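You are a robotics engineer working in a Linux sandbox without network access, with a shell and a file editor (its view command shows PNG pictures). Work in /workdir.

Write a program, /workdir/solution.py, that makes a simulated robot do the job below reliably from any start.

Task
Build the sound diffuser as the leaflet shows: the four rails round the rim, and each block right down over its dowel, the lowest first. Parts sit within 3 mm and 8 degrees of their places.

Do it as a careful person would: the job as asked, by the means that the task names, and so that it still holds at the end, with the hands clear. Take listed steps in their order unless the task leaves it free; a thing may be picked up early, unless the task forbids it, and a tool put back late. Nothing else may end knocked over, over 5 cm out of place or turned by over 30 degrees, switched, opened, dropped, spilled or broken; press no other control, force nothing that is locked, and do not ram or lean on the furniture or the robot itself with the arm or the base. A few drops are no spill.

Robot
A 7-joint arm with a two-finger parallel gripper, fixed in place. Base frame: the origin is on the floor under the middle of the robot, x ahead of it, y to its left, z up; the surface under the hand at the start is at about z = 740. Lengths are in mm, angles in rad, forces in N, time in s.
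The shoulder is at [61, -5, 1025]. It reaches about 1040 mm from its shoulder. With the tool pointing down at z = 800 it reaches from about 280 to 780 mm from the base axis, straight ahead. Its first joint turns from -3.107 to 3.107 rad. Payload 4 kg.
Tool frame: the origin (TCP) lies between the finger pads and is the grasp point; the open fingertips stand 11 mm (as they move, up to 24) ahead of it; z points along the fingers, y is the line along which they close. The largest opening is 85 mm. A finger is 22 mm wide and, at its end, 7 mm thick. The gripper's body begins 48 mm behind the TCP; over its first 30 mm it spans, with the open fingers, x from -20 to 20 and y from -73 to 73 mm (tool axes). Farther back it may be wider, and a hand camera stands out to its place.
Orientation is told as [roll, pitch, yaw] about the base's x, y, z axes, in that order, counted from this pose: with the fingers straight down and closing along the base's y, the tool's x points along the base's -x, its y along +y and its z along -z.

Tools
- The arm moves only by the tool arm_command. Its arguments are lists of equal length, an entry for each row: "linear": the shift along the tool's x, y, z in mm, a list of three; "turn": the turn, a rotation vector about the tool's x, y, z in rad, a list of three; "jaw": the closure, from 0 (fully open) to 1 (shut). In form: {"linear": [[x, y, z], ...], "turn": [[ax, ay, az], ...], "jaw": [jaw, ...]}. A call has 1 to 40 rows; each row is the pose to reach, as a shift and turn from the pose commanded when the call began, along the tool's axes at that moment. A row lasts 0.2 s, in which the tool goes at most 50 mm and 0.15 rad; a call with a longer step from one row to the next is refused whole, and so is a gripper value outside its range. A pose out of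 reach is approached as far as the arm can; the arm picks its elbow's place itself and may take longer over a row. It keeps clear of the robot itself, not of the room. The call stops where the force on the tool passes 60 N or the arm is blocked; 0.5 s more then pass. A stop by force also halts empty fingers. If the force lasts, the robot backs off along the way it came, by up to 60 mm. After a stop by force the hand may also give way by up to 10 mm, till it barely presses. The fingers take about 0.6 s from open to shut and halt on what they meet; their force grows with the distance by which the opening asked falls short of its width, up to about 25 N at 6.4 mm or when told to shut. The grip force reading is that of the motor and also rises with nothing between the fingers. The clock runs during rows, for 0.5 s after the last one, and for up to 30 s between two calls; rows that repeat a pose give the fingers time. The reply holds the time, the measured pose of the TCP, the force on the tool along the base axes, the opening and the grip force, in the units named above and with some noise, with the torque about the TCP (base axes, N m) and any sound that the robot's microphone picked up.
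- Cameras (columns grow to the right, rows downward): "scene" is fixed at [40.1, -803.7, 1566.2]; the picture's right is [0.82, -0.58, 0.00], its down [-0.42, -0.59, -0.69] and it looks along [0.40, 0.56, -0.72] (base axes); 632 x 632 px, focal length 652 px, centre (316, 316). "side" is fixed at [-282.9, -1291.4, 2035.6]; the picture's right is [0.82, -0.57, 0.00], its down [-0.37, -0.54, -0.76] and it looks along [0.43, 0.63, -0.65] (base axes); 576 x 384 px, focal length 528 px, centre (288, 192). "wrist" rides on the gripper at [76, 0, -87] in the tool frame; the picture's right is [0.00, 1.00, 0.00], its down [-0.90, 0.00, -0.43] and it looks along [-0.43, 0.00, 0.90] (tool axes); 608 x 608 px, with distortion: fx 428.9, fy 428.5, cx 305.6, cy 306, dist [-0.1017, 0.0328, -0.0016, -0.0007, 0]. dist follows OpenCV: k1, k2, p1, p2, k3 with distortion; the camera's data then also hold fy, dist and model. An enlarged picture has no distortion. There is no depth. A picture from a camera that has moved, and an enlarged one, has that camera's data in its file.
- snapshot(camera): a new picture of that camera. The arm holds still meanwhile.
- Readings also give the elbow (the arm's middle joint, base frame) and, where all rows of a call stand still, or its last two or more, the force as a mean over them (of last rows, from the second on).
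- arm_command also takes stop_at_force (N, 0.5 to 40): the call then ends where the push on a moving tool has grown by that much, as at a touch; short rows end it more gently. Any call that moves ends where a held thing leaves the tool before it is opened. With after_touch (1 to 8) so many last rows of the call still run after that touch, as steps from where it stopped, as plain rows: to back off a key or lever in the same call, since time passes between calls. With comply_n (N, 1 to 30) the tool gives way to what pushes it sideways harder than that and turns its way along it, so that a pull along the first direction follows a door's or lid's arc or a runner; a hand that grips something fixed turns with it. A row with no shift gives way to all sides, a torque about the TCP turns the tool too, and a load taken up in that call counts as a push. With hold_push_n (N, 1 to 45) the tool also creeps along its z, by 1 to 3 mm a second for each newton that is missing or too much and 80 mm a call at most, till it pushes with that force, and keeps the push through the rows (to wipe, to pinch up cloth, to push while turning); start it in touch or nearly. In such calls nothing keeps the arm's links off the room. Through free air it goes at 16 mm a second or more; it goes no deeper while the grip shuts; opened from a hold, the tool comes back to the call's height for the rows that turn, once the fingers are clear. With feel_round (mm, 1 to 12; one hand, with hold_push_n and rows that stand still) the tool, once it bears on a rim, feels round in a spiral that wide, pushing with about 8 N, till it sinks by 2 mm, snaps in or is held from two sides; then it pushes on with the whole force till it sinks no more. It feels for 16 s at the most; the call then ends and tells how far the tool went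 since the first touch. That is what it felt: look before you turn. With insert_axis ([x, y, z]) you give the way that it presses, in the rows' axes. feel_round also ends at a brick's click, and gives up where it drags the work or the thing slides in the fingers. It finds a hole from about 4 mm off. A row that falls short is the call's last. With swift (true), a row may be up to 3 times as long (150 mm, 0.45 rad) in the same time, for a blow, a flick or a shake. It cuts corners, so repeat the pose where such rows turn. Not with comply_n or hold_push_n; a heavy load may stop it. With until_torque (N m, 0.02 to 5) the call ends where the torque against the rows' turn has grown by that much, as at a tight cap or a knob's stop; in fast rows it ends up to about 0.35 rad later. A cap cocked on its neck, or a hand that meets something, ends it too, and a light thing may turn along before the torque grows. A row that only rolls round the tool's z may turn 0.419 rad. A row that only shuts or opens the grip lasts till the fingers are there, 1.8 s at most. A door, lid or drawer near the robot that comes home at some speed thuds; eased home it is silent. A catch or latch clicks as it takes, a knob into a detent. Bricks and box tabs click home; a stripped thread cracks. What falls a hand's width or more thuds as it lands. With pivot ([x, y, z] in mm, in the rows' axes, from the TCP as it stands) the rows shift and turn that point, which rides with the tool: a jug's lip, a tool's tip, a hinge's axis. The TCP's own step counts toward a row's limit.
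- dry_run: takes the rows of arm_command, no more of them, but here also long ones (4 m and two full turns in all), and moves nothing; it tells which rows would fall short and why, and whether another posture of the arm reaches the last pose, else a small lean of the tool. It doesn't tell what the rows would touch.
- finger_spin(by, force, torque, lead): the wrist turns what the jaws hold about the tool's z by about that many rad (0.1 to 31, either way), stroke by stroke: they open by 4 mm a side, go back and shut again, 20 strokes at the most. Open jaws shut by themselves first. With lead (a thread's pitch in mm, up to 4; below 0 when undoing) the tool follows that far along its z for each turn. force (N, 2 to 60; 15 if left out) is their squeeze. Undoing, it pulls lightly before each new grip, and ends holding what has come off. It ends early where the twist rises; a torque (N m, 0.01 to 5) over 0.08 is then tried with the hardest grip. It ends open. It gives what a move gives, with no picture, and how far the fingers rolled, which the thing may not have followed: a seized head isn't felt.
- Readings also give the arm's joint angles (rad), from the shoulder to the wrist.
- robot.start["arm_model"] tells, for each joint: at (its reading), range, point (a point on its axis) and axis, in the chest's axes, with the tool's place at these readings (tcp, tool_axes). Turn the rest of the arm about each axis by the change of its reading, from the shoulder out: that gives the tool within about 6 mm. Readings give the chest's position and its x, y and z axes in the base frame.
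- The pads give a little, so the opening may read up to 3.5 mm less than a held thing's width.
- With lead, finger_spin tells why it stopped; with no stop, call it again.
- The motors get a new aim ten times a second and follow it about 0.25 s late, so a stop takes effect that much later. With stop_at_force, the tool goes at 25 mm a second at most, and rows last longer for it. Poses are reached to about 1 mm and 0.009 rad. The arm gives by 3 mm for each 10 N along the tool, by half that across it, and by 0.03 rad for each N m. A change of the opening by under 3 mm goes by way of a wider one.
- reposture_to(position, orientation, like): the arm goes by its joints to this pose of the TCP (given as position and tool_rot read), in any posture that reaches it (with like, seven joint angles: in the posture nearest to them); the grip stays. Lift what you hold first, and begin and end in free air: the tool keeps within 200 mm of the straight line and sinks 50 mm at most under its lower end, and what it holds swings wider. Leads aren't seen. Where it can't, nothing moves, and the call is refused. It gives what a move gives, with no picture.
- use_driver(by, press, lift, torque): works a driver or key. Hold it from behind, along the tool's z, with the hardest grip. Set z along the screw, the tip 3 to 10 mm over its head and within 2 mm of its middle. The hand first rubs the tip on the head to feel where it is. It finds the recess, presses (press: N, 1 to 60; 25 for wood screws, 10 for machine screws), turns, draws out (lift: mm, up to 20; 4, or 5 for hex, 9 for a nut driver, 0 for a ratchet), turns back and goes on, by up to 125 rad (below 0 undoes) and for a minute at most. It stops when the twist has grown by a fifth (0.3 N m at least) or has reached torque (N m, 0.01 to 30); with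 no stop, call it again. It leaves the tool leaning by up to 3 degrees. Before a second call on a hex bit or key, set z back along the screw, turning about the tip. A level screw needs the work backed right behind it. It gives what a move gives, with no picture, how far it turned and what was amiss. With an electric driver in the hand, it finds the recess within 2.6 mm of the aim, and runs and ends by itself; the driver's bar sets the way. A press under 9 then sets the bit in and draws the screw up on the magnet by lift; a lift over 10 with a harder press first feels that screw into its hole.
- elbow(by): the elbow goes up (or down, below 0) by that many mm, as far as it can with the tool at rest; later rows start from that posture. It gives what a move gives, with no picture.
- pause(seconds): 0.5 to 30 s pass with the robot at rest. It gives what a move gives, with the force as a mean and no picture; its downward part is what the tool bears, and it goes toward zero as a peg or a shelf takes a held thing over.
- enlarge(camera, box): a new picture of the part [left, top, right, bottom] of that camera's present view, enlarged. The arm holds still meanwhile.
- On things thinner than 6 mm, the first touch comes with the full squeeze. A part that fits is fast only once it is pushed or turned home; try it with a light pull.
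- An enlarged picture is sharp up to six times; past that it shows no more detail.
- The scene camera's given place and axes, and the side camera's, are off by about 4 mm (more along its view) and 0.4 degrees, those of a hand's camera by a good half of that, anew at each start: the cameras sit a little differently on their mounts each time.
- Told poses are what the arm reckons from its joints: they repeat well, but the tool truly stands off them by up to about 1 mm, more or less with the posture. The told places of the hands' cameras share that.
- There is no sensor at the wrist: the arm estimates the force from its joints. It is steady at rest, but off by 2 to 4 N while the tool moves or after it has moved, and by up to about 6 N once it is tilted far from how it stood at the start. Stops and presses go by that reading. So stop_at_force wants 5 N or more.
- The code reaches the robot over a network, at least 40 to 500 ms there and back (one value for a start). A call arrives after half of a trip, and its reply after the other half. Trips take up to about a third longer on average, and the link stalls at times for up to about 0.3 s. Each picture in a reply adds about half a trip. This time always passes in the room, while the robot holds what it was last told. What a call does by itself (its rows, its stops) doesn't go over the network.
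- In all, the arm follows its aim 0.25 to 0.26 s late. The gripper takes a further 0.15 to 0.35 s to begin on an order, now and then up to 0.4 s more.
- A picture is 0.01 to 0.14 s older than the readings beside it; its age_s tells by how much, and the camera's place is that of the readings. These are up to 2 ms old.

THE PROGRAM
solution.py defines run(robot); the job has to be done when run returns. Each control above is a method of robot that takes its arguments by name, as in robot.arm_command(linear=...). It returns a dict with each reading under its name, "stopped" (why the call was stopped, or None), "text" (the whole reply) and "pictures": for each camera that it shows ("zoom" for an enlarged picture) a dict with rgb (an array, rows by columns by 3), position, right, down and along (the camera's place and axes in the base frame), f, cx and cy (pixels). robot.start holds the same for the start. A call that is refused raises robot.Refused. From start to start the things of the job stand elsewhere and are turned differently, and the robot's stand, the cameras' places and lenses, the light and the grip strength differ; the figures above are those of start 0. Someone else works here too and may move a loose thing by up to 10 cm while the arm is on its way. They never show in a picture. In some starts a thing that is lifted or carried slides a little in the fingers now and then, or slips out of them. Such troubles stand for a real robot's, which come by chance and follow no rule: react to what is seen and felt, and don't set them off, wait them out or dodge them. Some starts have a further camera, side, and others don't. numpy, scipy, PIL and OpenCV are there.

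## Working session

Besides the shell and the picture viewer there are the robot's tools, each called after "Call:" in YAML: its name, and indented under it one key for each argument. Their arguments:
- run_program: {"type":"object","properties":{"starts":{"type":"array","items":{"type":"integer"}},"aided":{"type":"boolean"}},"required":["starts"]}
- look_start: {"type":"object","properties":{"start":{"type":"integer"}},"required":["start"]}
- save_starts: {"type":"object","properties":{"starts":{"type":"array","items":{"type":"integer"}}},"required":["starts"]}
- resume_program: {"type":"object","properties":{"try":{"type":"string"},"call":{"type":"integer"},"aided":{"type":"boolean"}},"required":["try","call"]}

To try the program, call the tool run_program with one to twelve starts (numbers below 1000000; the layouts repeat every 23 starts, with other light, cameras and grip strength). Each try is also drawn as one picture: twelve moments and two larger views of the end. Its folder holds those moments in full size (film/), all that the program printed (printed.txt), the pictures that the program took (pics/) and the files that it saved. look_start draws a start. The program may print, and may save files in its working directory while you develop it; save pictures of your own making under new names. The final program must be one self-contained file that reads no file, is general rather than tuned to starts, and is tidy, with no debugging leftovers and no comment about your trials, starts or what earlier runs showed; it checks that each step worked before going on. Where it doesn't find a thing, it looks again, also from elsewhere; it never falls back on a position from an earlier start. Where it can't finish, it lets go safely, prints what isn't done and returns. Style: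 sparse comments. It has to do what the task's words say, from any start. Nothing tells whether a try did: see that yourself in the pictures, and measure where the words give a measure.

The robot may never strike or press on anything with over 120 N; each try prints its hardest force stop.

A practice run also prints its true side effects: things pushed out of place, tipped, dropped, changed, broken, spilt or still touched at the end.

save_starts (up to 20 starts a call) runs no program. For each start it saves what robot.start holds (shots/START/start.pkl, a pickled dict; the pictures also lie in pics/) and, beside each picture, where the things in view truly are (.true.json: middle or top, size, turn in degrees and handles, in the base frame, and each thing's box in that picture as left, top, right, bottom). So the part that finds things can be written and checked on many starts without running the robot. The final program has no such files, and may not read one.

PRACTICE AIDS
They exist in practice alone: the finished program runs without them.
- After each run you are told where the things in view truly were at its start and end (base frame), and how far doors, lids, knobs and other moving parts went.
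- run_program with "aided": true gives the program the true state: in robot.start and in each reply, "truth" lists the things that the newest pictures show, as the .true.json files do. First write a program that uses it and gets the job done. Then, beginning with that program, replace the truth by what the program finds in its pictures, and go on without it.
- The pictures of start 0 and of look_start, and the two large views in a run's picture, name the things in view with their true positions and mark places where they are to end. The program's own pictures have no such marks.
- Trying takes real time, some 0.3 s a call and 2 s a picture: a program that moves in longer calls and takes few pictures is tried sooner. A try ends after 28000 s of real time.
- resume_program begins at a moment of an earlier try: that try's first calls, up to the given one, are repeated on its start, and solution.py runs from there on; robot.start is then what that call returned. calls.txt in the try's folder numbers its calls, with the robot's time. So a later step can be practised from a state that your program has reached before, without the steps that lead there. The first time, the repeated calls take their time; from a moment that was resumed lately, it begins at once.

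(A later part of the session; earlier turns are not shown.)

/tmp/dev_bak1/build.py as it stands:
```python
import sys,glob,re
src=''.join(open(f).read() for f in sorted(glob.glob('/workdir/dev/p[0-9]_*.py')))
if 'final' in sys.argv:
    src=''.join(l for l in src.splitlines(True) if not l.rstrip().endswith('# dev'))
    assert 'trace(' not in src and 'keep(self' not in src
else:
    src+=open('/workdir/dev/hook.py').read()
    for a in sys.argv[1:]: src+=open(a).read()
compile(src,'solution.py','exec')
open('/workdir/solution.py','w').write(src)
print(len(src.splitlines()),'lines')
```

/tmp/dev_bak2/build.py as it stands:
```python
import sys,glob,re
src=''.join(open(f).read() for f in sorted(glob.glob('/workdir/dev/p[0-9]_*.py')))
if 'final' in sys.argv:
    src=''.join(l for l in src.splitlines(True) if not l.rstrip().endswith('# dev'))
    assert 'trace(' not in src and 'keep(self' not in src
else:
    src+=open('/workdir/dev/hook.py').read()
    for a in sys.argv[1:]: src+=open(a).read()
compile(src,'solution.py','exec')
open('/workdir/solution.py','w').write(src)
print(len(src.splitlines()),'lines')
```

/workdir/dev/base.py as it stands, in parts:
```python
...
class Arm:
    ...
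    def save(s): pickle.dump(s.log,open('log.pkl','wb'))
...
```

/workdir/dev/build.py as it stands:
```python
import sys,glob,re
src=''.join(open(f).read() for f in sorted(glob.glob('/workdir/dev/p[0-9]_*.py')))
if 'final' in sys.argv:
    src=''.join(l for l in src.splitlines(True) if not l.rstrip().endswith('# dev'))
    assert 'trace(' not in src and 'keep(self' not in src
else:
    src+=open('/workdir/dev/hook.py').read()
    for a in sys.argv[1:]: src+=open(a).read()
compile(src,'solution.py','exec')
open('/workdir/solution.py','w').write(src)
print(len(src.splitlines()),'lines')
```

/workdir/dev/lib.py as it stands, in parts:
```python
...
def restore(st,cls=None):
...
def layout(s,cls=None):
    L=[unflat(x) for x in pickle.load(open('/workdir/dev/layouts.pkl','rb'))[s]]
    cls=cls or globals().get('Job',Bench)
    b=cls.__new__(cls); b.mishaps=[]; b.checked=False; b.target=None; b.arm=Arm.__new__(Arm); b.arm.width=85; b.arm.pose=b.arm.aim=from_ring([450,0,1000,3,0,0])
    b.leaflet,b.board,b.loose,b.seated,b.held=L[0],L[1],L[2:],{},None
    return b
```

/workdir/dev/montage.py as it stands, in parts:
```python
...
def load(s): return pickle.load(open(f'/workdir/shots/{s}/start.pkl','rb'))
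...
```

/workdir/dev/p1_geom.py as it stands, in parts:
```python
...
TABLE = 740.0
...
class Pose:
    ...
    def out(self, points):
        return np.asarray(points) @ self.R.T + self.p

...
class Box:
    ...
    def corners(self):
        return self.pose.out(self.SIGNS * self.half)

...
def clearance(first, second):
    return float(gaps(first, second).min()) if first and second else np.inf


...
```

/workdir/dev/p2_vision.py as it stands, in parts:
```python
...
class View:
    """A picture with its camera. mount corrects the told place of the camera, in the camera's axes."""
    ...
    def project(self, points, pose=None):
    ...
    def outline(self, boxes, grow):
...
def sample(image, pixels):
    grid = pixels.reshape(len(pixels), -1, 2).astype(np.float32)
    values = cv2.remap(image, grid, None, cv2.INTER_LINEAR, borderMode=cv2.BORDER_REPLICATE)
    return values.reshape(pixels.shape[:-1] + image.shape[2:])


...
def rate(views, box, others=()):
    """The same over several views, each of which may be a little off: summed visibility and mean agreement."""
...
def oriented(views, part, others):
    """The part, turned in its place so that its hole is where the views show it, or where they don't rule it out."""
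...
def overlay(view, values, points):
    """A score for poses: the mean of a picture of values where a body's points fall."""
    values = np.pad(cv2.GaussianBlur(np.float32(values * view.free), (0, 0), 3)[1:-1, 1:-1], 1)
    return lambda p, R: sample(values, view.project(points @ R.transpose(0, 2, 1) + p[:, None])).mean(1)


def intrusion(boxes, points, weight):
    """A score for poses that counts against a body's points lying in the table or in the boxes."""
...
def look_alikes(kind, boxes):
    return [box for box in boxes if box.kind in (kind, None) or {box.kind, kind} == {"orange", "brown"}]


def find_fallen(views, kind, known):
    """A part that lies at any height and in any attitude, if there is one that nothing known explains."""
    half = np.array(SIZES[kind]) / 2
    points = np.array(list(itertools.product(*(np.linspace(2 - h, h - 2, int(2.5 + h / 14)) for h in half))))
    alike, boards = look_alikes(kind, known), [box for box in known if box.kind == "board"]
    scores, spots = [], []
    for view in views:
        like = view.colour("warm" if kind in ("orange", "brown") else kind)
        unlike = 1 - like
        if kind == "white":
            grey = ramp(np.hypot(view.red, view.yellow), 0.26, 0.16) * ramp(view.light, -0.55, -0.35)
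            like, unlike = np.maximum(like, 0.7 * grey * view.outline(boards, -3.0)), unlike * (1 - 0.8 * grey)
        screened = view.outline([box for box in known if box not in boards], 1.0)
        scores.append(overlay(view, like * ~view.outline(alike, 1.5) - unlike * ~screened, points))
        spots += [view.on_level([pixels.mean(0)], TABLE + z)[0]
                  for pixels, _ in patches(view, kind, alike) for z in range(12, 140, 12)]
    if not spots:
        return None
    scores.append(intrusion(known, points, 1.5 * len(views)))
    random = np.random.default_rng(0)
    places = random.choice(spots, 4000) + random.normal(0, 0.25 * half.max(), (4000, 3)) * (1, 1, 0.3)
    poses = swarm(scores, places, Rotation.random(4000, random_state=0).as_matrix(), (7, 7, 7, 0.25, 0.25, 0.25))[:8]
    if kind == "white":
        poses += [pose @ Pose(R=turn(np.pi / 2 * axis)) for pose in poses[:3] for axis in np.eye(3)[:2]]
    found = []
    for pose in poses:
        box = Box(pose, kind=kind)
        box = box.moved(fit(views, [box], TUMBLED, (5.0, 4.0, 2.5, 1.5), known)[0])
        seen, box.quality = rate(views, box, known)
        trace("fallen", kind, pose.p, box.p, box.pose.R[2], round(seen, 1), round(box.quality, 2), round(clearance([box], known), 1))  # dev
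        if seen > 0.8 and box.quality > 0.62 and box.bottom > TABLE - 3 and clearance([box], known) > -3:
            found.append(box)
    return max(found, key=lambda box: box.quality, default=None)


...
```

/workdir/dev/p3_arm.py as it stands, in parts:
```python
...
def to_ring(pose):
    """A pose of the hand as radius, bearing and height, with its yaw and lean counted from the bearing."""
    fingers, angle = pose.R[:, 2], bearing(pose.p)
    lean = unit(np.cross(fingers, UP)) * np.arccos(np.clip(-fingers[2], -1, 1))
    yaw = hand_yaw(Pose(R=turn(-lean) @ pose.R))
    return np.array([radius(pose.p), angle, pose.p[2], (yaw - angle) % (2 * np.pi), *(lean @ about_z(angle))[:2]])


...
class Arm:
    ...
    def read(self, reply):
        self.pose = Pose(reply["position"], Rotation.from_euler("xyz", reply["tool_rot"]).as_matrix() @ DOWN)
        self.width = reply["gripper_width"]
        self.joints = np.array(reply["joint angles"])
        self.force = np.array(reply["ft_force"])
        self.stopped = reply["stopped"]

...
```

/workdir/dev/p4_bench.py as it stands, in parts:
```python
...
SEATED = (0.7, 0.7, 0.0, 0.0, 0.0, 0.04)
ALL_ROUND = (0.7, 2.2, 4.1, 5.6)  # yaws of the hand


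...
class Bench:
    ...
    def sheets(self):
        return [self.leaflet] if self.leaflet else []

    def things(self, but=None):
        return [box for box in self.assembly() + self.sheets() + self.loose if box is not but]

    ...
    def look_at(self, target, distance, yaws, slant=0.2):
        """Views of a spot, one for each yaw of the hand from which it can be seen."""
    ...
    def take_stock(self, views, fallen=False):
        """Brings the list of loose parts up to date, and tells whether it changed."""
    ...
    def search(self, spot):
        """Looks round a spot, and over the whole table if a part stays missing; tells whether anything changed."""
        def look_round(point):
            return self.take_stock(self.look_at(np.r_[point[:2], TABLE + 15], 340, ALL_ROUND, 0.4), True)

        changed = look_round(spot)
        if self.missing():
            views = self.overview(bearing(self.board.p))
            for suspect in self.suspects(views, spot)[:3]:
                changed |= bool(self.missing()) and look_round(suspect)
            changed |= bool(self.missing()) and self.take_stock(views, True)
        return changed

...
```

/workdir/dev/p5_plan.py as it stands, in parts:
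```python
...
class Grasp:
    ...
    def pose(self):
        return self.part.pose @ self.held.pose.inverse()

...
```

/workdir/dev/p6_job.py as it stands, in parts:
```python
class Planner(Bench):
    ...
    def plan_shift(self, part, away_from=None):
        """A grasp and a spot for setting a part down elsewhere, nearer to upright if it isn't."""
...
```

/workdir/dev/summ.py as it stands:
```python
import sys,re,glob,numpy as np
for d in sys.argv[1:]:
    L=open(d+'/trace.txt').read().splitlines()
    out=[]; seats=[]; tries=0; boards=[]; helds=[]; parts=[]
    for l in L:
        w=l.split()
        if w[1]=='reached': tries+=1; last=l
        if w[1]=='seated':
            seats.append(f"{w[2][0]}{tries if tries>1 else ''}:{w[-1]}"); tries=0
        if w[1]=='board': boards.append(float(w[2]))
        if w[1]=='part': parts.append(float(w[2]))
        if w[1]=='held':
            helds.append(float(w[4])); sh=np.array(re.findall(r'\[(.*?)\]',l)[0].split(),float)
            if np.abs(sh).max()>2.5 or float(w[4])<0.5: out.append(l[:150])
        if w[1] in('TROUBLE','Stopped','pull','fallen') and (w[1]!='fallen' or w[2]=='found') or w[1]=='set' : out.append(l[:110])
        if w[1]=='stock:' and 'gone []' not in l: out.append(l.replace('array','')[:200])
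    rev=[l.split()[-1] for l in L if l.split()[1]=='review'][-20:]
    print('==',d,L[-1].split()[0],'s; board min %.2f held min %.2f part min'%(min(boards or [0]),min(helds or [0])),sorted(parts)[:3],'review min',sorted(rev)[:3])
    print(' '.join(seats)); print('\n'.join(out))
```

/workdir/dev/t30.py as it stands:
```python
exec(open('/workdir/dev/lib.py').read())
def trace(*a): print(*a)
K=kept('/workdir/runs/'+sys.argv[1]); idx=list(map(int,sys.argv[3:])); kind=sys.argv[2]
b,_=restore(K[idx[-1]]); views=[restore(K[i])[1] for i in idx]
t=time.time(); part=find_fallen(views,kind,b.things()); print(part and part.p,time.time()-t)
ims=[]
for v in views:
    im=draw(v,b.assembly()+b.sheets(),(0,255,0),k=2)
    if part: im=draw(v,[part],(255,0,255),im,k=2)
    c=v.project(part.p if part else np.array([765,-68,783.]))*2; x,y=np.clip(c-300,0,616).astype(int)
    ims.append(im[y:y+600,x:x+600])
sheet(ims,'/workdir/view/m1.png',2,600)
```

View /workdir/view/m1.png

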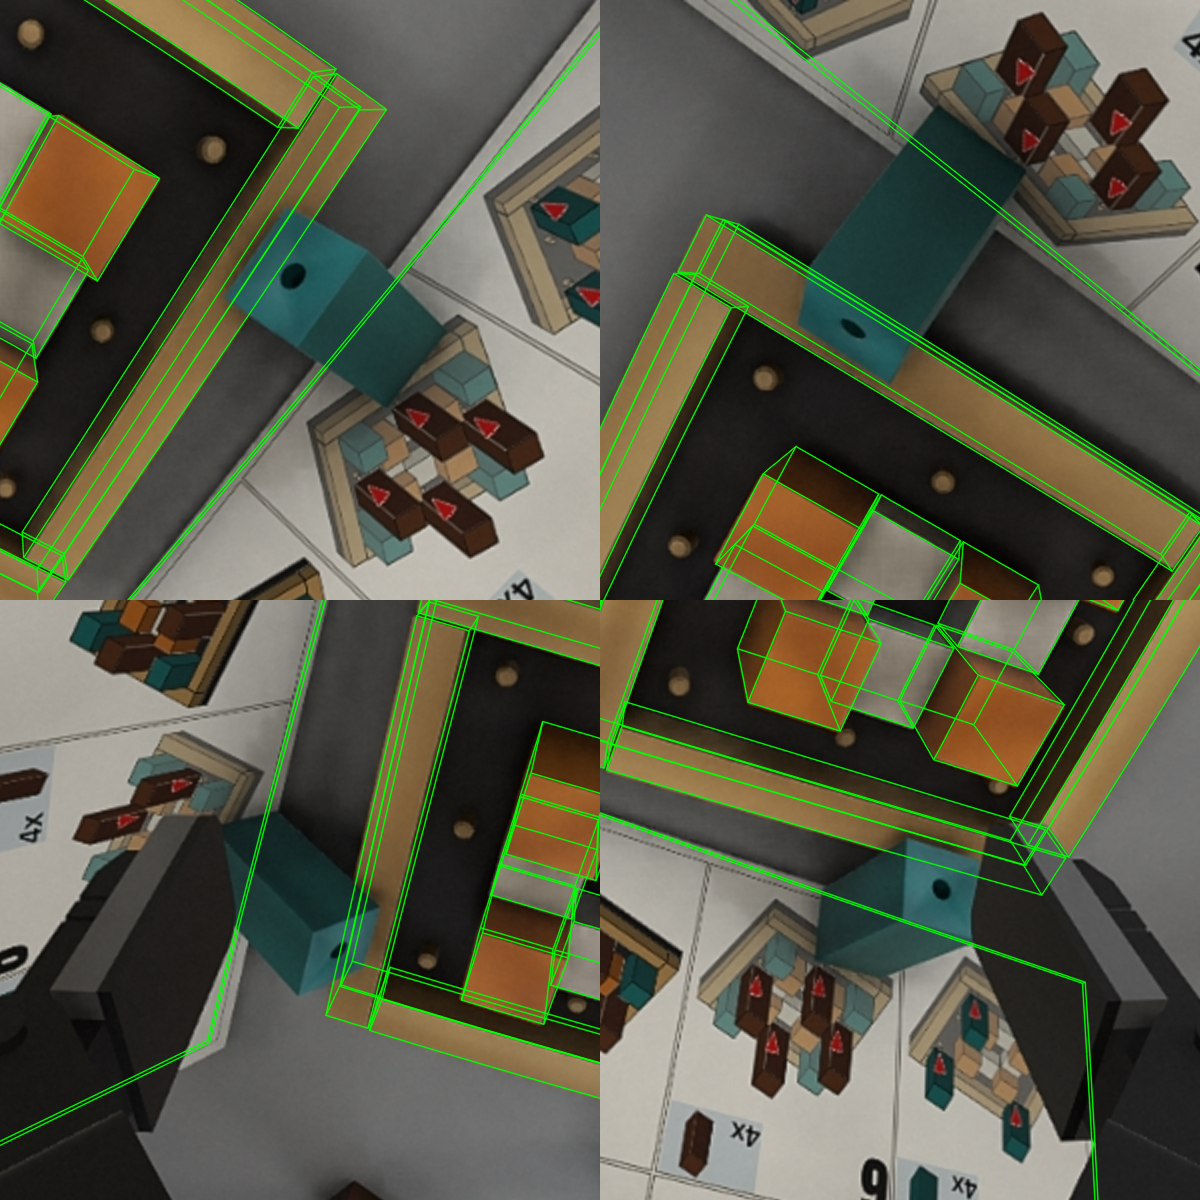

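```bash
cd /workdir; python3 - <<'E'
p='dev/p2_vision.py'; s=open(p).read()
s=s.replace('''    alike, boards = look_alikes(kind, known), [box for box in known if box.kind == "board"]
''','''    alike, solid = look_alikes(kind, known), [box for box in known if box.kind]
    boards, parts = ([box for box in solid if (box.kind == "board") == wanted] for wanted in (True, False))
''')
s=s.replace('''        screened = view.outline([box for box in known if box not in boards], 1.0)
        scores.append(overlay(view, like * ~view.outline(alike, 1.5) - unlike * ~screened, points))
''','''        like = like * ~view.outline(alike if kind == "white" else look_alikes(kind, parts), 1.5)
        scores.append(overlay(view, like - unlike * ~view.outline(parts, 1.0), points))
''')
s=s.replace("scores.append(intrusion(known, points, 1.5 * len(views)))","scores.append(intrusion(solid, points, 1.5 * len(views)))")
s=s.replace("(5.0, 4.0, 2.5, 1.5), known)[0])\n        seen, box.quality = rate(views, box, known)","(5.0, 4.0, 2.5, 1.5), solid)[0])\n        seen, box.quality = rate(views, box, solid)")
s=s.replace("round(clearance([box], known), 1))  # dev","round(clearance([box], solid), 1))  # dev")
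s=s.replace("box.bottom > TABLE - 3 and clearance([box], known) > -3:","box.bottom > TABLE - 3 and clearance([box], solid) > -3:")
open(p,'w').write(s)
E
cat >> dev/t30.py <<'E'
if part:
    part.pose=oriented(views,part,b.things()); b.loose.append(part); print(part.pose.R[2], clearance([part],b.sheets()))
    b.outline=cv2.convexHull(np.float32(np.vstack([x.corners() for x in restore(dict(K[17],picture=None))[0].things() if x.kind])[:,:2]))
    sh=b.plan_shift(part); print(sh and (to_ring(sh[0].pose),sh[0].cost,sh[1].p,sh[1].pose.R[2]))
E
python3 dev/t30.py 016_start48 teal 164 165 166 167; python3 dev/t30.py 016_start48 teal 177 178 179 180 | tail -5
```

```text
fallen teal [770.21 -66.93 780.63] [770.7  -68.95 785.22] [ 0.82  0.02 -0.57] 3.8 0.91 0.5
fallen teal [770.92 -66.95 780.97] [770.7  -68.95 785.22] [-0.82 -0.02 -0.57] 3.8 0.91 0.5
fallen teal [771.11 -67.03 779.79] [770.7  -68.95 785.22] [-0.82  0.02  0.57] 3.8 0.91 0.5
fallen teal [769.03 -66.98 778.28] [770.7  -68.95 785.22] [ 0.82 -0.02  0.57] 3.8 0.91 0.5
fallen teal [769.74 -67.36 780.21] [770.7  -68.95 785.22] [-0.02  0.82 -0.57] 3.8 0.91 0.5
fallen teal [770.23 -66.72 779.19] [770.7  -68.95 785.22] [ 0.02 -0.82 -0.57] 3.8 0.91 0.5
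fallen teal [771.13 -67.52 781.82] [770.7  -68.95 785.22] [-0.82 -0.02 -0.57] 3.8 0.91 0.5
fallen teal [771.51 -66.41 778.73] [770.7  -68.95 785.22] [-0.02 -0.82  0.57] 3.8 0.91 0.5
[770.7  -68.95 785.22] 2.3485350608825684
hole teal 10.9 1.45
hole teal 6.4 1.06
hole teal 5.1 1.04
hole teal 8.2 1.49
[ 0.82  0.02 -0.57] 6.664209489352338
(array([715.83,  -0.1 , 805.17,   3.29,   0.  ,  -0.15]), np.float64(4.25), array([ 458.4 , -334.19,  757.  ]), array([1., 0., 0.]))
hole teal 4.7 0.8
hole teal 4.0 0.64
hole teal 8.6 1.18
[ 0.82  0.02 -0.57] 6.6816055764489235
(array([715.46,  -0.1 , 804.66,   3.3 ,  -0.  ,  -0.15]), np.float64(4.25), array([ 458.4 , -334.19,  757.  ]), array([1., 0., 0.]))
```

```bash
cd /workdir; cat > /tmp/x.py <<'E'
exec(open('/workdir/dev/lib.py').read())
ims=[]
for s in range(23):
    st=pickle.load(open(f'/workdir/shots/{s}/start.pkl','rb')); v=View(st['pictures']['scene']); L=layout(s).leaflet
    u,w=np.meshgrid(np.linspace(215,-215,430),np.linspace(152,-152,304))
    P=L.pose.out(np.dstack([0*u,u,w])); ims.append(np.uint8(np.clip(sample(v.rgb,v.project(P)),0,255))[:, :])
ims.append(ims[0]*0)
Image.fromarray(np.vstack([np.hstack(ims[i:i+4]) for i in range(0,24,4)])).save('/workdir/view/m1.png')
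E
python3 /tmp/x.py
```

```text
(no output)
```

View /workdir/view/m1.png

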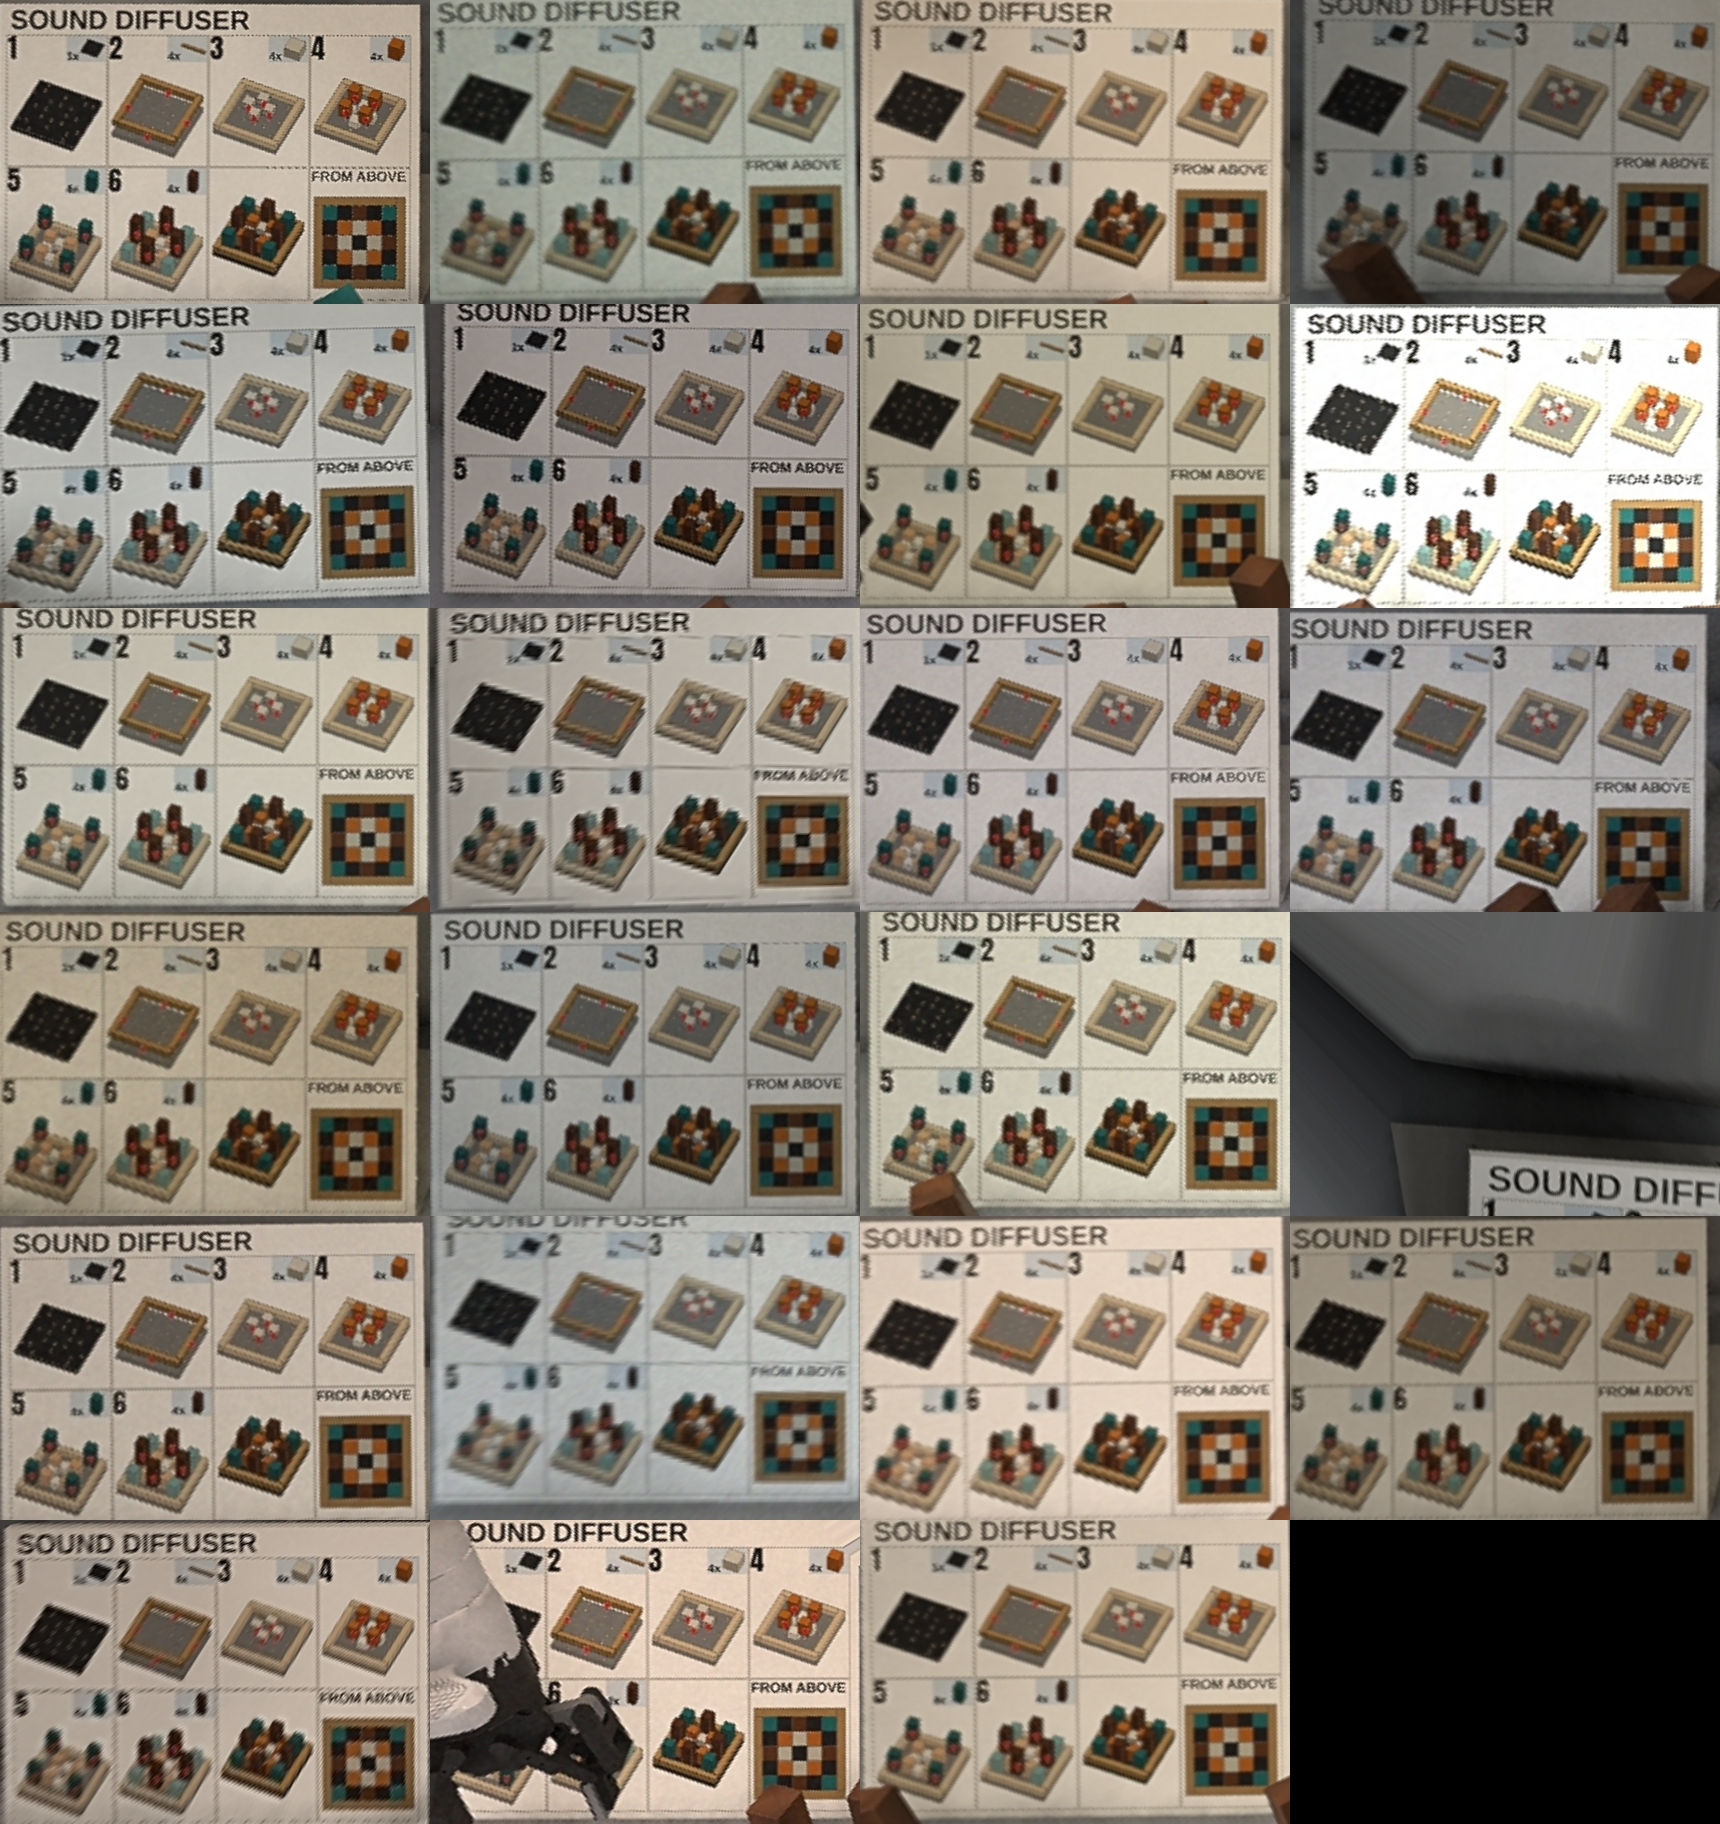

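```bash
cd /workdir; python3 - <<'E'
p='dev/p4_bench.py'; s=open(p).read()
s=s.replace('''        def look_round(point):
            return self.take_stock(self.look_at(np.r_[point[:2], TABLE + 15], 340, ALL_ROUND, 0.4), True)

        changed = look_round(spot)
''','''        def look_round(point, distance, yaws):
            return self.take_stock(self.look_at(np.r_[point[:2], TABLE + 15], distance, yaws, 0.4), True)

        changed = look_round(spot, 340, ALL_ROUND)
''')
s=s.replace("look_round(suspect)","look_round(suspect, 280, IN_BETWEEN)")
s=s.replace('''ALL_ROUND = (0.7, 2.2, 4.1, 5.6)  # yaws of the hand
''','''ALL_ROUND, IN_BETWEEN = (0.7, 2.2, 4.1, 5.6), (0.45, 1.5, 3.1, 4.8)  # yaws of the hand
''')
open(p,'w').write(s)
E
python3 dev/build.py
```

```text
1989 lines
```

Call:
run_program:
  starts: [61,16]

```text
start 61: the program ran to its end; ended at 858 s after 446 calls; force stops 0; side effects: none; picture: runs/017_start61/film.png
truly, at the start (base frame, mm): dowel board middle [455.0, -465.0, 755.0], turned -134.0 degrees; frame rail middle [51.0, -622.0, 751.0], turned -49.0 degrees; frame rail middle [238.0, -766.0, 751.0], turned -51.0 degrees; frame rail middle [683.0, -129.0, 751.0], turned -44.0 degrees; frame rail middle [722.0, -89.0, 751.0], turned -45.0 degrees; white block middle [271.0, -403.0, 752.0], turned -112.0 degrees; white block middle [217.0, -504.0, 752.0], turned -158.0 degrees; white block middle [410.0, -176.0, 752.0], turned 12.0 degrees; white block middle [164.0, -461.0, 752.0], turned -166.0 degrees; orange block middle [573.0, -185.0, 765.0], turned -111.0 degrees; orange block middle [318.0, -540.0, 765.0], turned -139.0 degrees; orange block middle [498.0, -263.0, 765.0], turned -124.0 degrees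; orange block middle [512.0, -101.0, 765.0], turned -117.0 degrees; teal block middle [290.0, -633.0, 777.0], turned -146.0 degrees; teal block middle [385.0, -314.0, 777.0], turned -154.0 degrees; teal block middle [263.0, -572.0, 777.0], turned -112.0 degrees
truly, at the end (base frame, mm): dowel board middle [455.0, -465.0, 755.0], turned -135.0 degrees; frame rail middle [379.0, -404.0, 771.0], turned -135.0 degrees; frame rail middle [394.0, -543.0, 771.0], turned -45.0 degrees; frame rail middle [532.0, -527.0, 771.0], turned -135.0 degrees; frame rail middle [517.0, -389.0, 771.0], turned -45.0 degrees; white block middle [480.0, -490.0, 772.0], turned -135.0 degrees; white block middle [480.0, -440.0, 772.0], turned -135.0 degrees; white block middle [431.0, -441.0, 772.0], turned -45.0 degrees; white block middle [431.0, -490.0, 772.0], turned 135.0 degrees; orange block middle [406.0, -466.0, 785.0], turned 139.0 degrees; orange block middle [455.0, -416.0, 785.0], turned -45.0 degrees; orange block middle [505.0, -465.0, 785.0], turned -135.0 degrees; orange block middle [456.0, -515.0, 785.0], turned 135.0 degrees; teal block middle [454.0, -367.0, 797.0], turned -45.0 degrees; teal block middle [457.0, -564.0, 797.0], turned -135.0 degrees; teal block middle [554.0, -465.0, 797.0], turned -45.0 degrees
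All 20 parts are seated.

start 16: the program ran to its end; ended at 976 s after 465 calls; force stops 0; side effects: none; picture: runs/017_start16/film.png
truly, at the start (base frame, mm): dowel board middle [651.0, -77.0, 755.0], turned -105.0 degrees; frame rail middle [552.0, -605.0, 751.0], turned -158.0 degrees; frame rail middle [439.0, -475.0, 751.0], turned 159.0 degrees; frame rail middle [609.0, 304.0, 751.0], turned -3.0 degrees; frame rail middle [607.0, 377.0, 751.0], turned 0.0 degrees; white block middle [429.0, -170.0, 752.0], turned -75.0 degrees; white block middle [404.0, -256.0, 752.0], turned -81.0 degrees; white block middle [398.0, -29.0, 752.0], turned -138.0 degrees; white block middle [483.0, -363.0, 752.0], turned -110.0 degrees; orange block middle [597.0, 220.0, 765.0], turned -94.0 degrees; orange block middle [637.0, -258.0, 765.0], turned -86.0 degrees; orange block middle [614.0, 134.0, 765.0], turned -97.0 degrees; orange block middle [517.0, 253.0, 765.0], turned 15.0 degrees; teal block middle [579.0, -319.0, 777.0], turned -75.0 degrees; teal block middle [543.0, 105.0, 777.0], turned -93.0 degrees; teal block middle [640.0, -413.0, 777.0], turned 163.0 degrees
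truly, at the end (base frame, mm): dowel board middle [651.0, -77.0, 755.0], turned -105.0 degrees; frame rail middle [666.0, 20.0, 771.0], turned 166.0 degrees; frame rail middle [636.0, -175.0, 771.0], turned 165.0 degrees; frame rail middle [553.0, -62.0, 771.0], turned -104.0 degrees; frame rail middle [748.0, -92.0, 771.0], turned 75.0 degrees; white block middle [617.0, -69.0, 772.0], turned -105.0 degrees; white block middle [685.0, -86.0, 772.0], turned -14.0 degrees; white block middle [642.0, -111.0, 772.0], turned 166.0 degrees; white block middle [660.0, -44.0, 772.0], turned -14.0 degrees; orange block middle [626.0, -35.0, 785.0], turned -15.0 degrees; orange block middle [608.0, -102.0, 785.0], turned -104.0 degrees; orange block middle [676.0, -120.0, 785.0], turned -104.0 degrees; orange block middle [693.0, -52.0, 785.0], turned 75.0 degrees; teal block middle [601.0, 8.0, 797.0], turned 75.0 degrees; teal block middle [701.0, -162.0, 797.0], turned -104.0 degrees; teal block middle [565.0, -127.0, 797.0], turned 76.0 degrees
All 20 parts are seated.
```

```bash
cd /workdir; python3 dev/summ.py runs/017_start61 runs/017_start16 | cut -c1-200; grep -h "leaflet\|mount" runs/017*/trace.txt | cut -c1-170
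```

```text
== runs/017_start61 1181 s; board min 0.62 held min 0.59 part min [0.61, 0.62, 0.65] review min ['0.75', '0.76', '0.79']
r:0.96 r:0.94 r3:0.93 r:0.81 w:0.92 w5:0.85 w:0.86 w:0.93 o:0.84 o:0.89 o:0.81 o:0.84 t:0.68 t:0.61 t:0.84 t:0.82 b:0.73 b:0.72 b:0.81 b2:0.74
  249 held rail 0.43 0.96 shift [ 5.47 -0.09  0.12] [0.24 0.59 2.38]
  261 held rail 0.73 0.95 shift [-5.51 -0.01 -0.17] [-0.15 -4.73  1.05]
== runs/017_start16 1303 s; board min 0.66 held min 0.72 part min [0.53, 0.71, 0.73] review min ['0.76', '0.79', '0.83']
r:0.94 r:0.92 r2:0.84 r2:0.76 w:0.96 w:0.92 w:0.89 w2:0.89 o:0.9 o:0.87 o:0.81 o2:0.81 t:0.81 t:0.75 t:0.78 t:0.89 b:0.8 b:0.73 b4:0.81 b:0.8
  247 held rail 0.61 0.83 shift [ 0.52 -0.01  4.05] [-5.51 55.12  0.71]
  280 pull [ 549.77 -604.67  751.  ] [ 543.95 -579.85  751.  ] [790.51  -0.98 772.49   3.15   0.    -0.27] [74
  321 stock: gone [('rail', ([ 544., -580.,  751.]), 0.18)] come [('rail', ([ 545., -588.,  751.]), 0.81, ([0., 0., 1.]))]
  371 held rail 0.42 0.88 shift [ 1.18 -0.06  3.81] [-2.78 63.7   2.38]
  784 held orange 0.42 0.88 shift [-0.04  0.2   3.62] [-10.31   7.78   7.24]
   41 mount [-0.94 -1.64  2.88] [-6.05  3.06 -0.5 ] board [652.33 -77.23 749.97] 1.3190938812457573 0.9079341317365269 5
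   45 leaflet [ 902.15 -125.98  870.1 ] 0.7044797958390132
   94 mount [-1.48 -1.84  2.68] [-2.86 -2.12  1.69] board [649.46 -77.64 750.06] 1.314002923556364 0.8931265716680638 6
   39 mount [ 2.36 -1.55 -0.78] [-3.77  4.27 -4.88] board [ 457.31 -465.58  749.91] 0.7979219747026444 0.9236209335219236 6
   43 leaflet [ 737.17 -527.95  870.1 ] 0.6027743856102027
   91 mount [ 2.4  -2.72 -1.66] [-2.    2.22 -0.07] board [ 455.24 -464.98  749.99] 0.7928797465651513 0.8795529801324503 6
```

View /workdir/runs/017_start61/film.png

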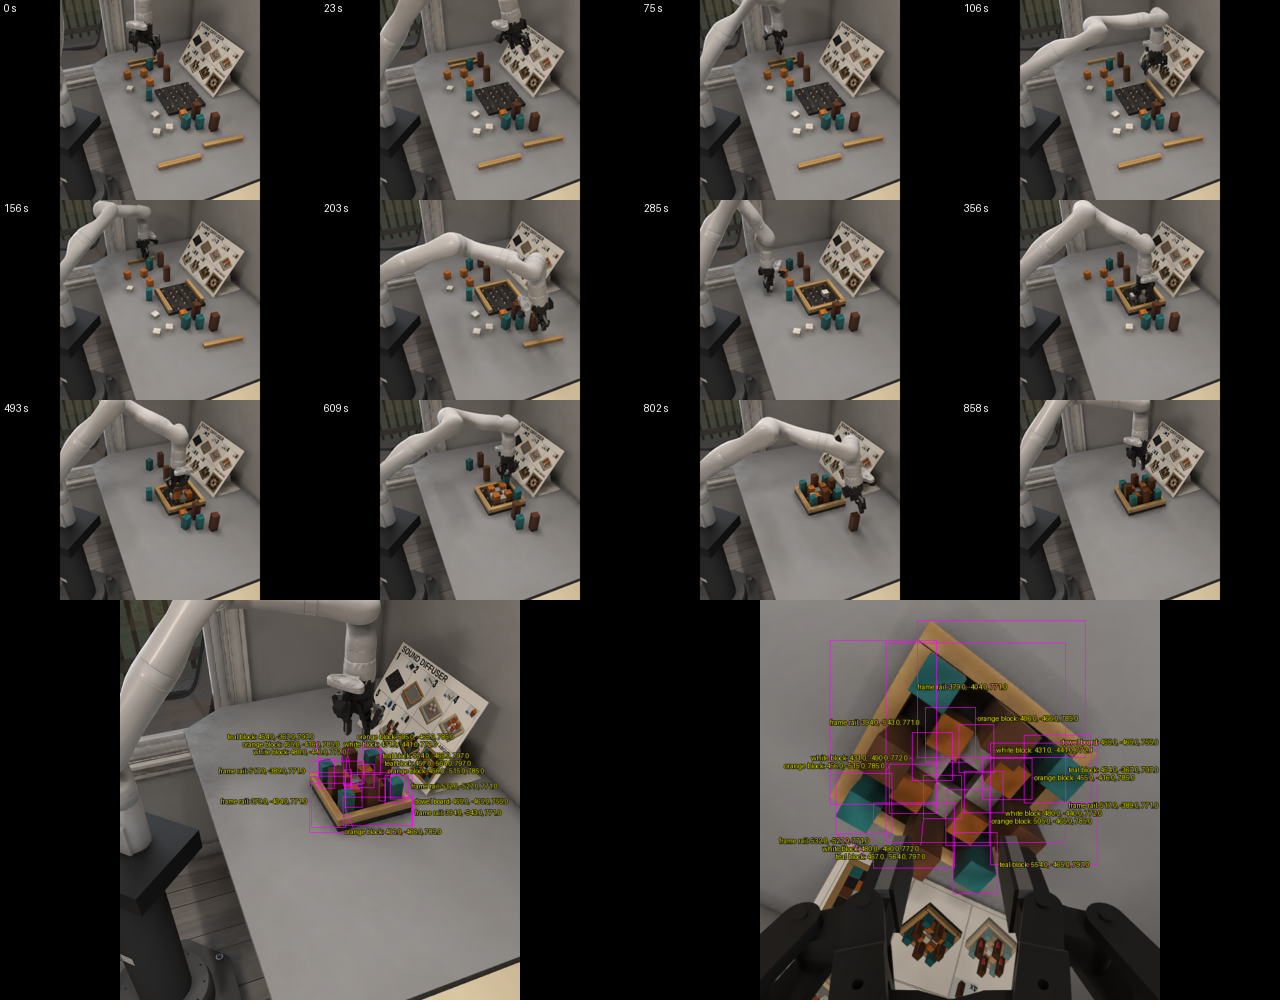

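```bash
cd /workdir; f(){ awk -v a=$2 -v b=$3 '$1>=a && $1<=b' runs/$1/trace.txt | cut -c1-210; }; grep -n "reached\|seated" runs/017_start61/trace.txt | cut -c1-130 | head -40
```

```text
66:  144 reached rail (0, 0, 0) [0.62 0.03 0.39] by tool [ 0.5  -0.26  0.83]
71:  150 seated rail [0.46 0.01 0.  ] -1 0.93 0.96
98:  193 reached rail (0, 0, 0) [ 0.15 -0.14  0.04] by tool [-0.13  0.12  0.11]
103:  198 seated rail [-0.1  -0.07  0.  ] 0 0.87 0.94
131:  249 reached rail (0, 0, 0) [ 3.98 -4.48 -0.67] by tool [ 3.5  -4.53 -0.56]
136:  262 reached rail (0, 0, 0) [-2.87  3.48 10.48] by tool [-3.3   3.51 10.66]
141:  274 reached rail (0.8, 0, 0) [ 0.49 -0.42 -0.53] by tool [-0.2  -0.47 -0.6 ]
146:  282 seated rail [ 0.24  0.02 -0.  ] 1 0.93 0.93
175:  329 reached rail (0, 0, 0) [-0.31 -0.01 -0.2 ] by tool [-0.35  0.23 -0.31]
180:  334 seated rail [0.05 0.12 0.  ] -1 0.97 0.81
209:  377 reached white (0, 0, 0) [ 0.06 -0.49  0.15] by tool [-0.35 -0.42  0.11]
214:  384 seated white [ 0.23 -0.16  0.  ] -9 1.0 0.92
241:  425 reached white (0, 0, 0) [0.51 0.15 8.93] by tool [-0.23  0.14  8.75]
246:  435 reached white (0, 0, 0) [0.33 0.13 8.25] by tool [0.04 0.23 8.21]
251:  446 reached white (0.8, 0, 0) [-0.08 -0.53  8.87] by tool [-0.22 -0.62  8.72]
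256:  457 reached white (-0.8, 0, 0) [0.4  0.07 8.85] by tool [-0.08 -0.13  8.95]
261:  468 reached white (0, 0.8, 0) [-0.05  0.48  0.28] by tool [-0.32  0.41 -0.12]
266:  474 seated white [ 0.29 -0.37 -0.  ] -4 1.0 0.85
293:  517 reached white (0, 0, 0) [ 0.13 -0.12  0.22] by tool [ 0.2  -0.11  0.12]
298:  524 seated white [-0.12  0.24 -0.  ] -5 1.0 0.86
325:  566 reached white (0, 0, 0) [0.1  0.08 0.24] by tool [-0.12  0.17  0.53]
330:  571 seated white [ 0.19  0.18 -0.  ] -4 1.0 0.93
357:  616 reached orange (0, 0, 0) [-0.02 -0.29  0.09] by tool [-0.47 -0.24  0.08]
362:  623 seated orange [0.15 0.28 0.  ] -6 1.0 0.84
389:  661 reached orange (0, 0, 0) [ 0.31 -0.05  0.14] by tool [-0.17 -0.25  0.13]
394:  667 seated orange [ 0.14  0.19 -0.  ] -4 1.0 0.89
421:  707 reached orange (0, 0, 0) [0.23 0.08 0.18] by tool [-0.17  0.2   0.01]
426:  714 seated orange [-0.2  -0.39 -0.  ] -12 1.0 0.81
453:  753 reached orange (0, 0, 0) [ 0.02 -0.39  0.02] by tool [-0.31 -0.23  0.15]
458:  759 seated orange [-0.24 -0.17  0.  ] -4 1.0 0.84
486:  799 reached teal (0, 0, 0) [ 0.78 -0.53  1.  ] by tool [ 0.33 -0.69  1.01]
491:  807 seated teal [-0.11 -0.02 -0.  ] 3 0.85 0.68
518:  851 reached teal (0, 0, 0) [ 0.38 -0.17  0.79] by tool [-0.28 -0.36  0.88]
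523:  859 seated teal [ 0.13 -0.88 -0.  ] -11 0.85 0.61
550:  909 reached teal (0, 0, 0) [-0.18 -0.1   0.78] by tool [-0.39  0.12  0.46]
555:  919 seated teal [-0.07 -0.85 -0.  ] -4 0.85 0.84
583:  963 reached teal (0, 0, 0) [-0.24  0.01  0.71] by tool [-0.44 -0.13  1.04]
588:  970 seated teal [-0.98  0.12 -0.  ] -9 0.85 0.82
616: 1006 reached brown (0, 0, 0) [ 0.26 -0.35  0.01] by tool [-0.35 -0.06  0.2 ]
621: 1012 seated brown [-0.19  0.   -0.  ] -3 0.87 0.73
```

```bash
cd /workdir; f(){ sed -n "$2,$3p" runs/$1/trace.txt | sed 's/\[[-0-9. ]*\] {/{/' | cut -c1-200; }; f 017_start61 116 141; f 017_start61 228 262
```

```text
  218   move 159.2 5 [ 739.14 -106.77  797.83] miss [-0.24 -0.53 -0.33] [-0.1   4.15 -4.93] F [ 0.5 -0.1 -0.2] 20.0 26.4 {} 
  218 seat rail 3 [624.71  -0.71 793.53   3.07   0.    -0.  ]
  220   move 160.7 5 [ 739.07 -106.93  886.96] miss [-0.37  0.03 -0.36] [-0.08  3.35 -3.98] F [-0.3 -0.5 -1.8] 20.0 26.1 {} 
  225   move 163.9 13 [ 534.84 -405.94  887.1 ] miss [-0.24  0.34  0.5 ] [-2.42 -1.96 -1.46] F [-0.1 -0.5  0. ] 20.0 25.5 {} 
  227 picture 29
  227 held rail 0.87 0.87 shift [0.72 0.3  0.28] [-0.91  0.31 -3.83]
  228 board 0.72 (6, 0) shift [-0.21  0.27 -0.19] [-0.11  1.65 -1.16]
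  234   move 169.0 9 [ 534.26 -402.93  823.58] miss [ 0.34  0.33 -0.08] [-1.08 -2.49  3.53] F [ 0.1 -0.1 -0.5] 20.0 25.5 {'stop_at_force': 7.0} 
  236 picture 30
  236 held rail 0.94 0.94 shift [ 0.01 -0.01  0.3 ] [-0.14  0.56  0.8 ]
  238 board 0.68 (6, 0) shift [ 0.09 -0.69  0.46] [-0.46  0.31 -0.03]
  247   move 175.4 22 [ 534.38 -405.72  791.83] miss [-0.48 -0.28  1.57] [-1.83 -0.98  2.75] F [-0.9  1.4  2.7] 20.0 25.9 {'stop_at_force': 14.0} 
  248 picture 31
  249 held rail 0.43 0.96 shift [ 5.47 -0.09  0.12] [0.24 0.59 2.38]
  249 board 0.82 (0, 0) shift [-0.06  0.45 -0.48] [ 0.28  0.06 -0.94]
  249 reached rail (0, 0, 0) [ 3.98 -4.48 -0.67] by tool [ 3.5  -4.53 -0.56]
  259   move 181.5 24 [ 530.4  -401.47  791.46] miss [ 0.7  -0.63 12.94] [-2.34 -4.45  1.32] F [0.7 1.3 0.2] 20.0 25.9 {'stop_at_force': 14.0} stopped in row 23: the force on the tool changed by as mu
  261 picture 32
  261 held rail 0.73 0.95 shift [-5.51 -0.01 -0.17] [-0.15 -4.73  1.05]
  262 board 0.67 (6, 0) shift [ 0.15 -0.32 -0.15] [ 0.16  0.46 -1.48]
  262 reached rail (0, 0, 0) [-2.87  3.48 10.48] by tool [-3.3   3.51 10.66]
  271   move 187.1 17 [ 534.96 -406.18  791.24] miss [-0.56  0.28  1.96] [-0.69 -1.44  1.76] F [-1.   0.7  4. ] 20.0 25.6 {'stop_at_force': 14.0} 
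  272 picture 33
  272 held rail 0.97 0.97 shift [ 0.14 -0.03 -0.02] [0.08 0.05 0.45]
  274 board 0.75 (6, 0) shift [0.3  0.1  0.09] [-0.01  0.28  0.12]
  274 reached rail (0.8, 0, 0) [ 0.49 -0.42 -0.53] by tool [-0.2  -0.47 -0.6 ]
  402   move 290.0 5 [ 409.6  -176.29  886.35] miss [0.3  0.59 0.45] [ 1.14  0.25 -0.75] F [0.  0.3 0.1] 34.1 25.5 {} 
  407   move 292.8 11 [ 430.8  -441.    886.37] miss [ 0.3  -0.5  -0.17] [-6.96  1.01  0.78] F [ 0.2 -0.4 -0.6] 34.1 25.7 {} 
  408 picture 49
  408 held white 0.81 0.81 shift [-0.21  0.3  -0.58] [-2.57  0.87 -0.82]
  408 board 0.96 (0, 0) shift [-0.01  0.28 -0.38] [-0.44 -1.9   0.53]
  414   move 296.9 11 [ 430.77 -441.05  811.83] miss [-0.07  0.45  0.17] [-1.05 -3.11  3.05] F [ 0.8 -0.5  0.5] 34.1 26.1 {'stop_at_force': 7.0} 
  415 picture 50
  416 held white 0.75 0.75 shift [ 0.06  0.06 -0.09] [-0.19 -0.92 -4.17]
  416 board 0.98 (0, 0) shift [-0.32  0.13 -0.18] [-0.44  0.69 -0.56]
  423   move 301.3 15 [ 430.56 -440.9   789.07] miss [ 0.04  0.   11.63] [-0.57 -3.6  -1.21] F [-0.4 -0.1  0.6] 34.1 25.2 {'stop_at_force': 14.0} stopped in row 15: the force on the tool changed by as
  424 picture 51
  425 held white 0.77 0.77 shift [-0.    0.01 -0.  ] [-0.49 -1.26 -0.37]
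  425 board 0.97 (0, 0) shift [ 0.26 -0.17  0.39] [-0.58 -0.13 -0.34]
  425 reached white (0, 0, 0) [0.51 0.15 8.93] by tool [-0.23  0.14  8.75]
  433   move 305.5 15 [ 430.83 -441.04  789.45] miss [-0.13  0.24 10.65] [-2.29  3.77 -0.49] F [-0.3 -0.4 -0.2] 34.1 25.7 {'stop_at_force': 14.0} stopped in row 15: the force on the tool changed by as
  435 picture 52
  435 held white 0.74 0.74 shift [ 0.   -0.02 -0.06] [-2.59 -1.35  0.79]
  435 board 0.98 (0, 0) shift [-0.14 -0.05 -0.01] [ 0.37 -0.21 -0.16]
  435 reached white (0, 0, 0) [0.33 0.13 8.25] by tool [0.04 0.23 8.21]
  444   move 309.9 15 [ 430.09 -441.6   789.39] miss [ 0.11  0.1  11.01] [ 0.13  4.85 -1.12] F [-0.1  0.7  1.5] 34.1 26.5 {'stop_at_force': 14.0} stopped in row 15: the force on the tool changed by as
  446 picture 53
  446 held white 0.74 0.74 shift [ 0.02 -0.   -0.05] [-1.7  -1.42  0.12]
  446 board 0.98 (0, 0) shift [-0.25  0.1  -0.16] [0.  0.1 0.4]
  446 reached white (0.8, 0, 0) [-0.08 -0.53  8.87] by tool [-0.22 -0.62  8.72]
  454   move 314.2 15 [ 430.99 -440.31  789.17] miss [-0.39 -0.79 11.43] [ 5.86 -2.84 -2.61] F [-0.6  1.3  0.8] 34.1 25.6 {'stop_at_force': 14.0} stopped in row 15: the force on the tool changed by as
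  456 picture 54
  456 held white 0.76 0.76 shift [-0.   -0.01  0.01] [-0.72 -1.44  0.03]
  457 board 0.98 (0, 0) shift [ 0.25 -0.13 -0.03] [-0.1   0.16 -0.34]
  457 reached white (-0.8, 0, 0) [0.4  0.07 8.85] by tool [-0.08 -0.13  8.95]
  466   move 318.8 15 [ 430.12 -440.41  789.14] miss [ 0.08 -0.09  2.66] [-1.   -0.67  8.72] F [-1.2  0.6  6.8] 34.1 25.4 {'stop_at_force': 14.0} 
  468 picture 55
  468 held white 0.8 0.8 shift [-0.03  0.01  0.03] [-0.56 -1.81 -0.27]
  468 board 0.98 (0, 0) shift [-0.15  0.05  0.24] [-0.41 -0.43  0.44]
  468 reached white (0, 0.8, 0) [-0.05  0.48  0.28] by tool [-0.32  0.41 -0.12]
  471   move 321.3 3 [ 430.16 -440.46  790.54] miss [0.04 0.06 1.36] [-3.33  1.07  2.3 ] F [-0.1 -0.6  1. ] 41.6 0.1 {} 
```

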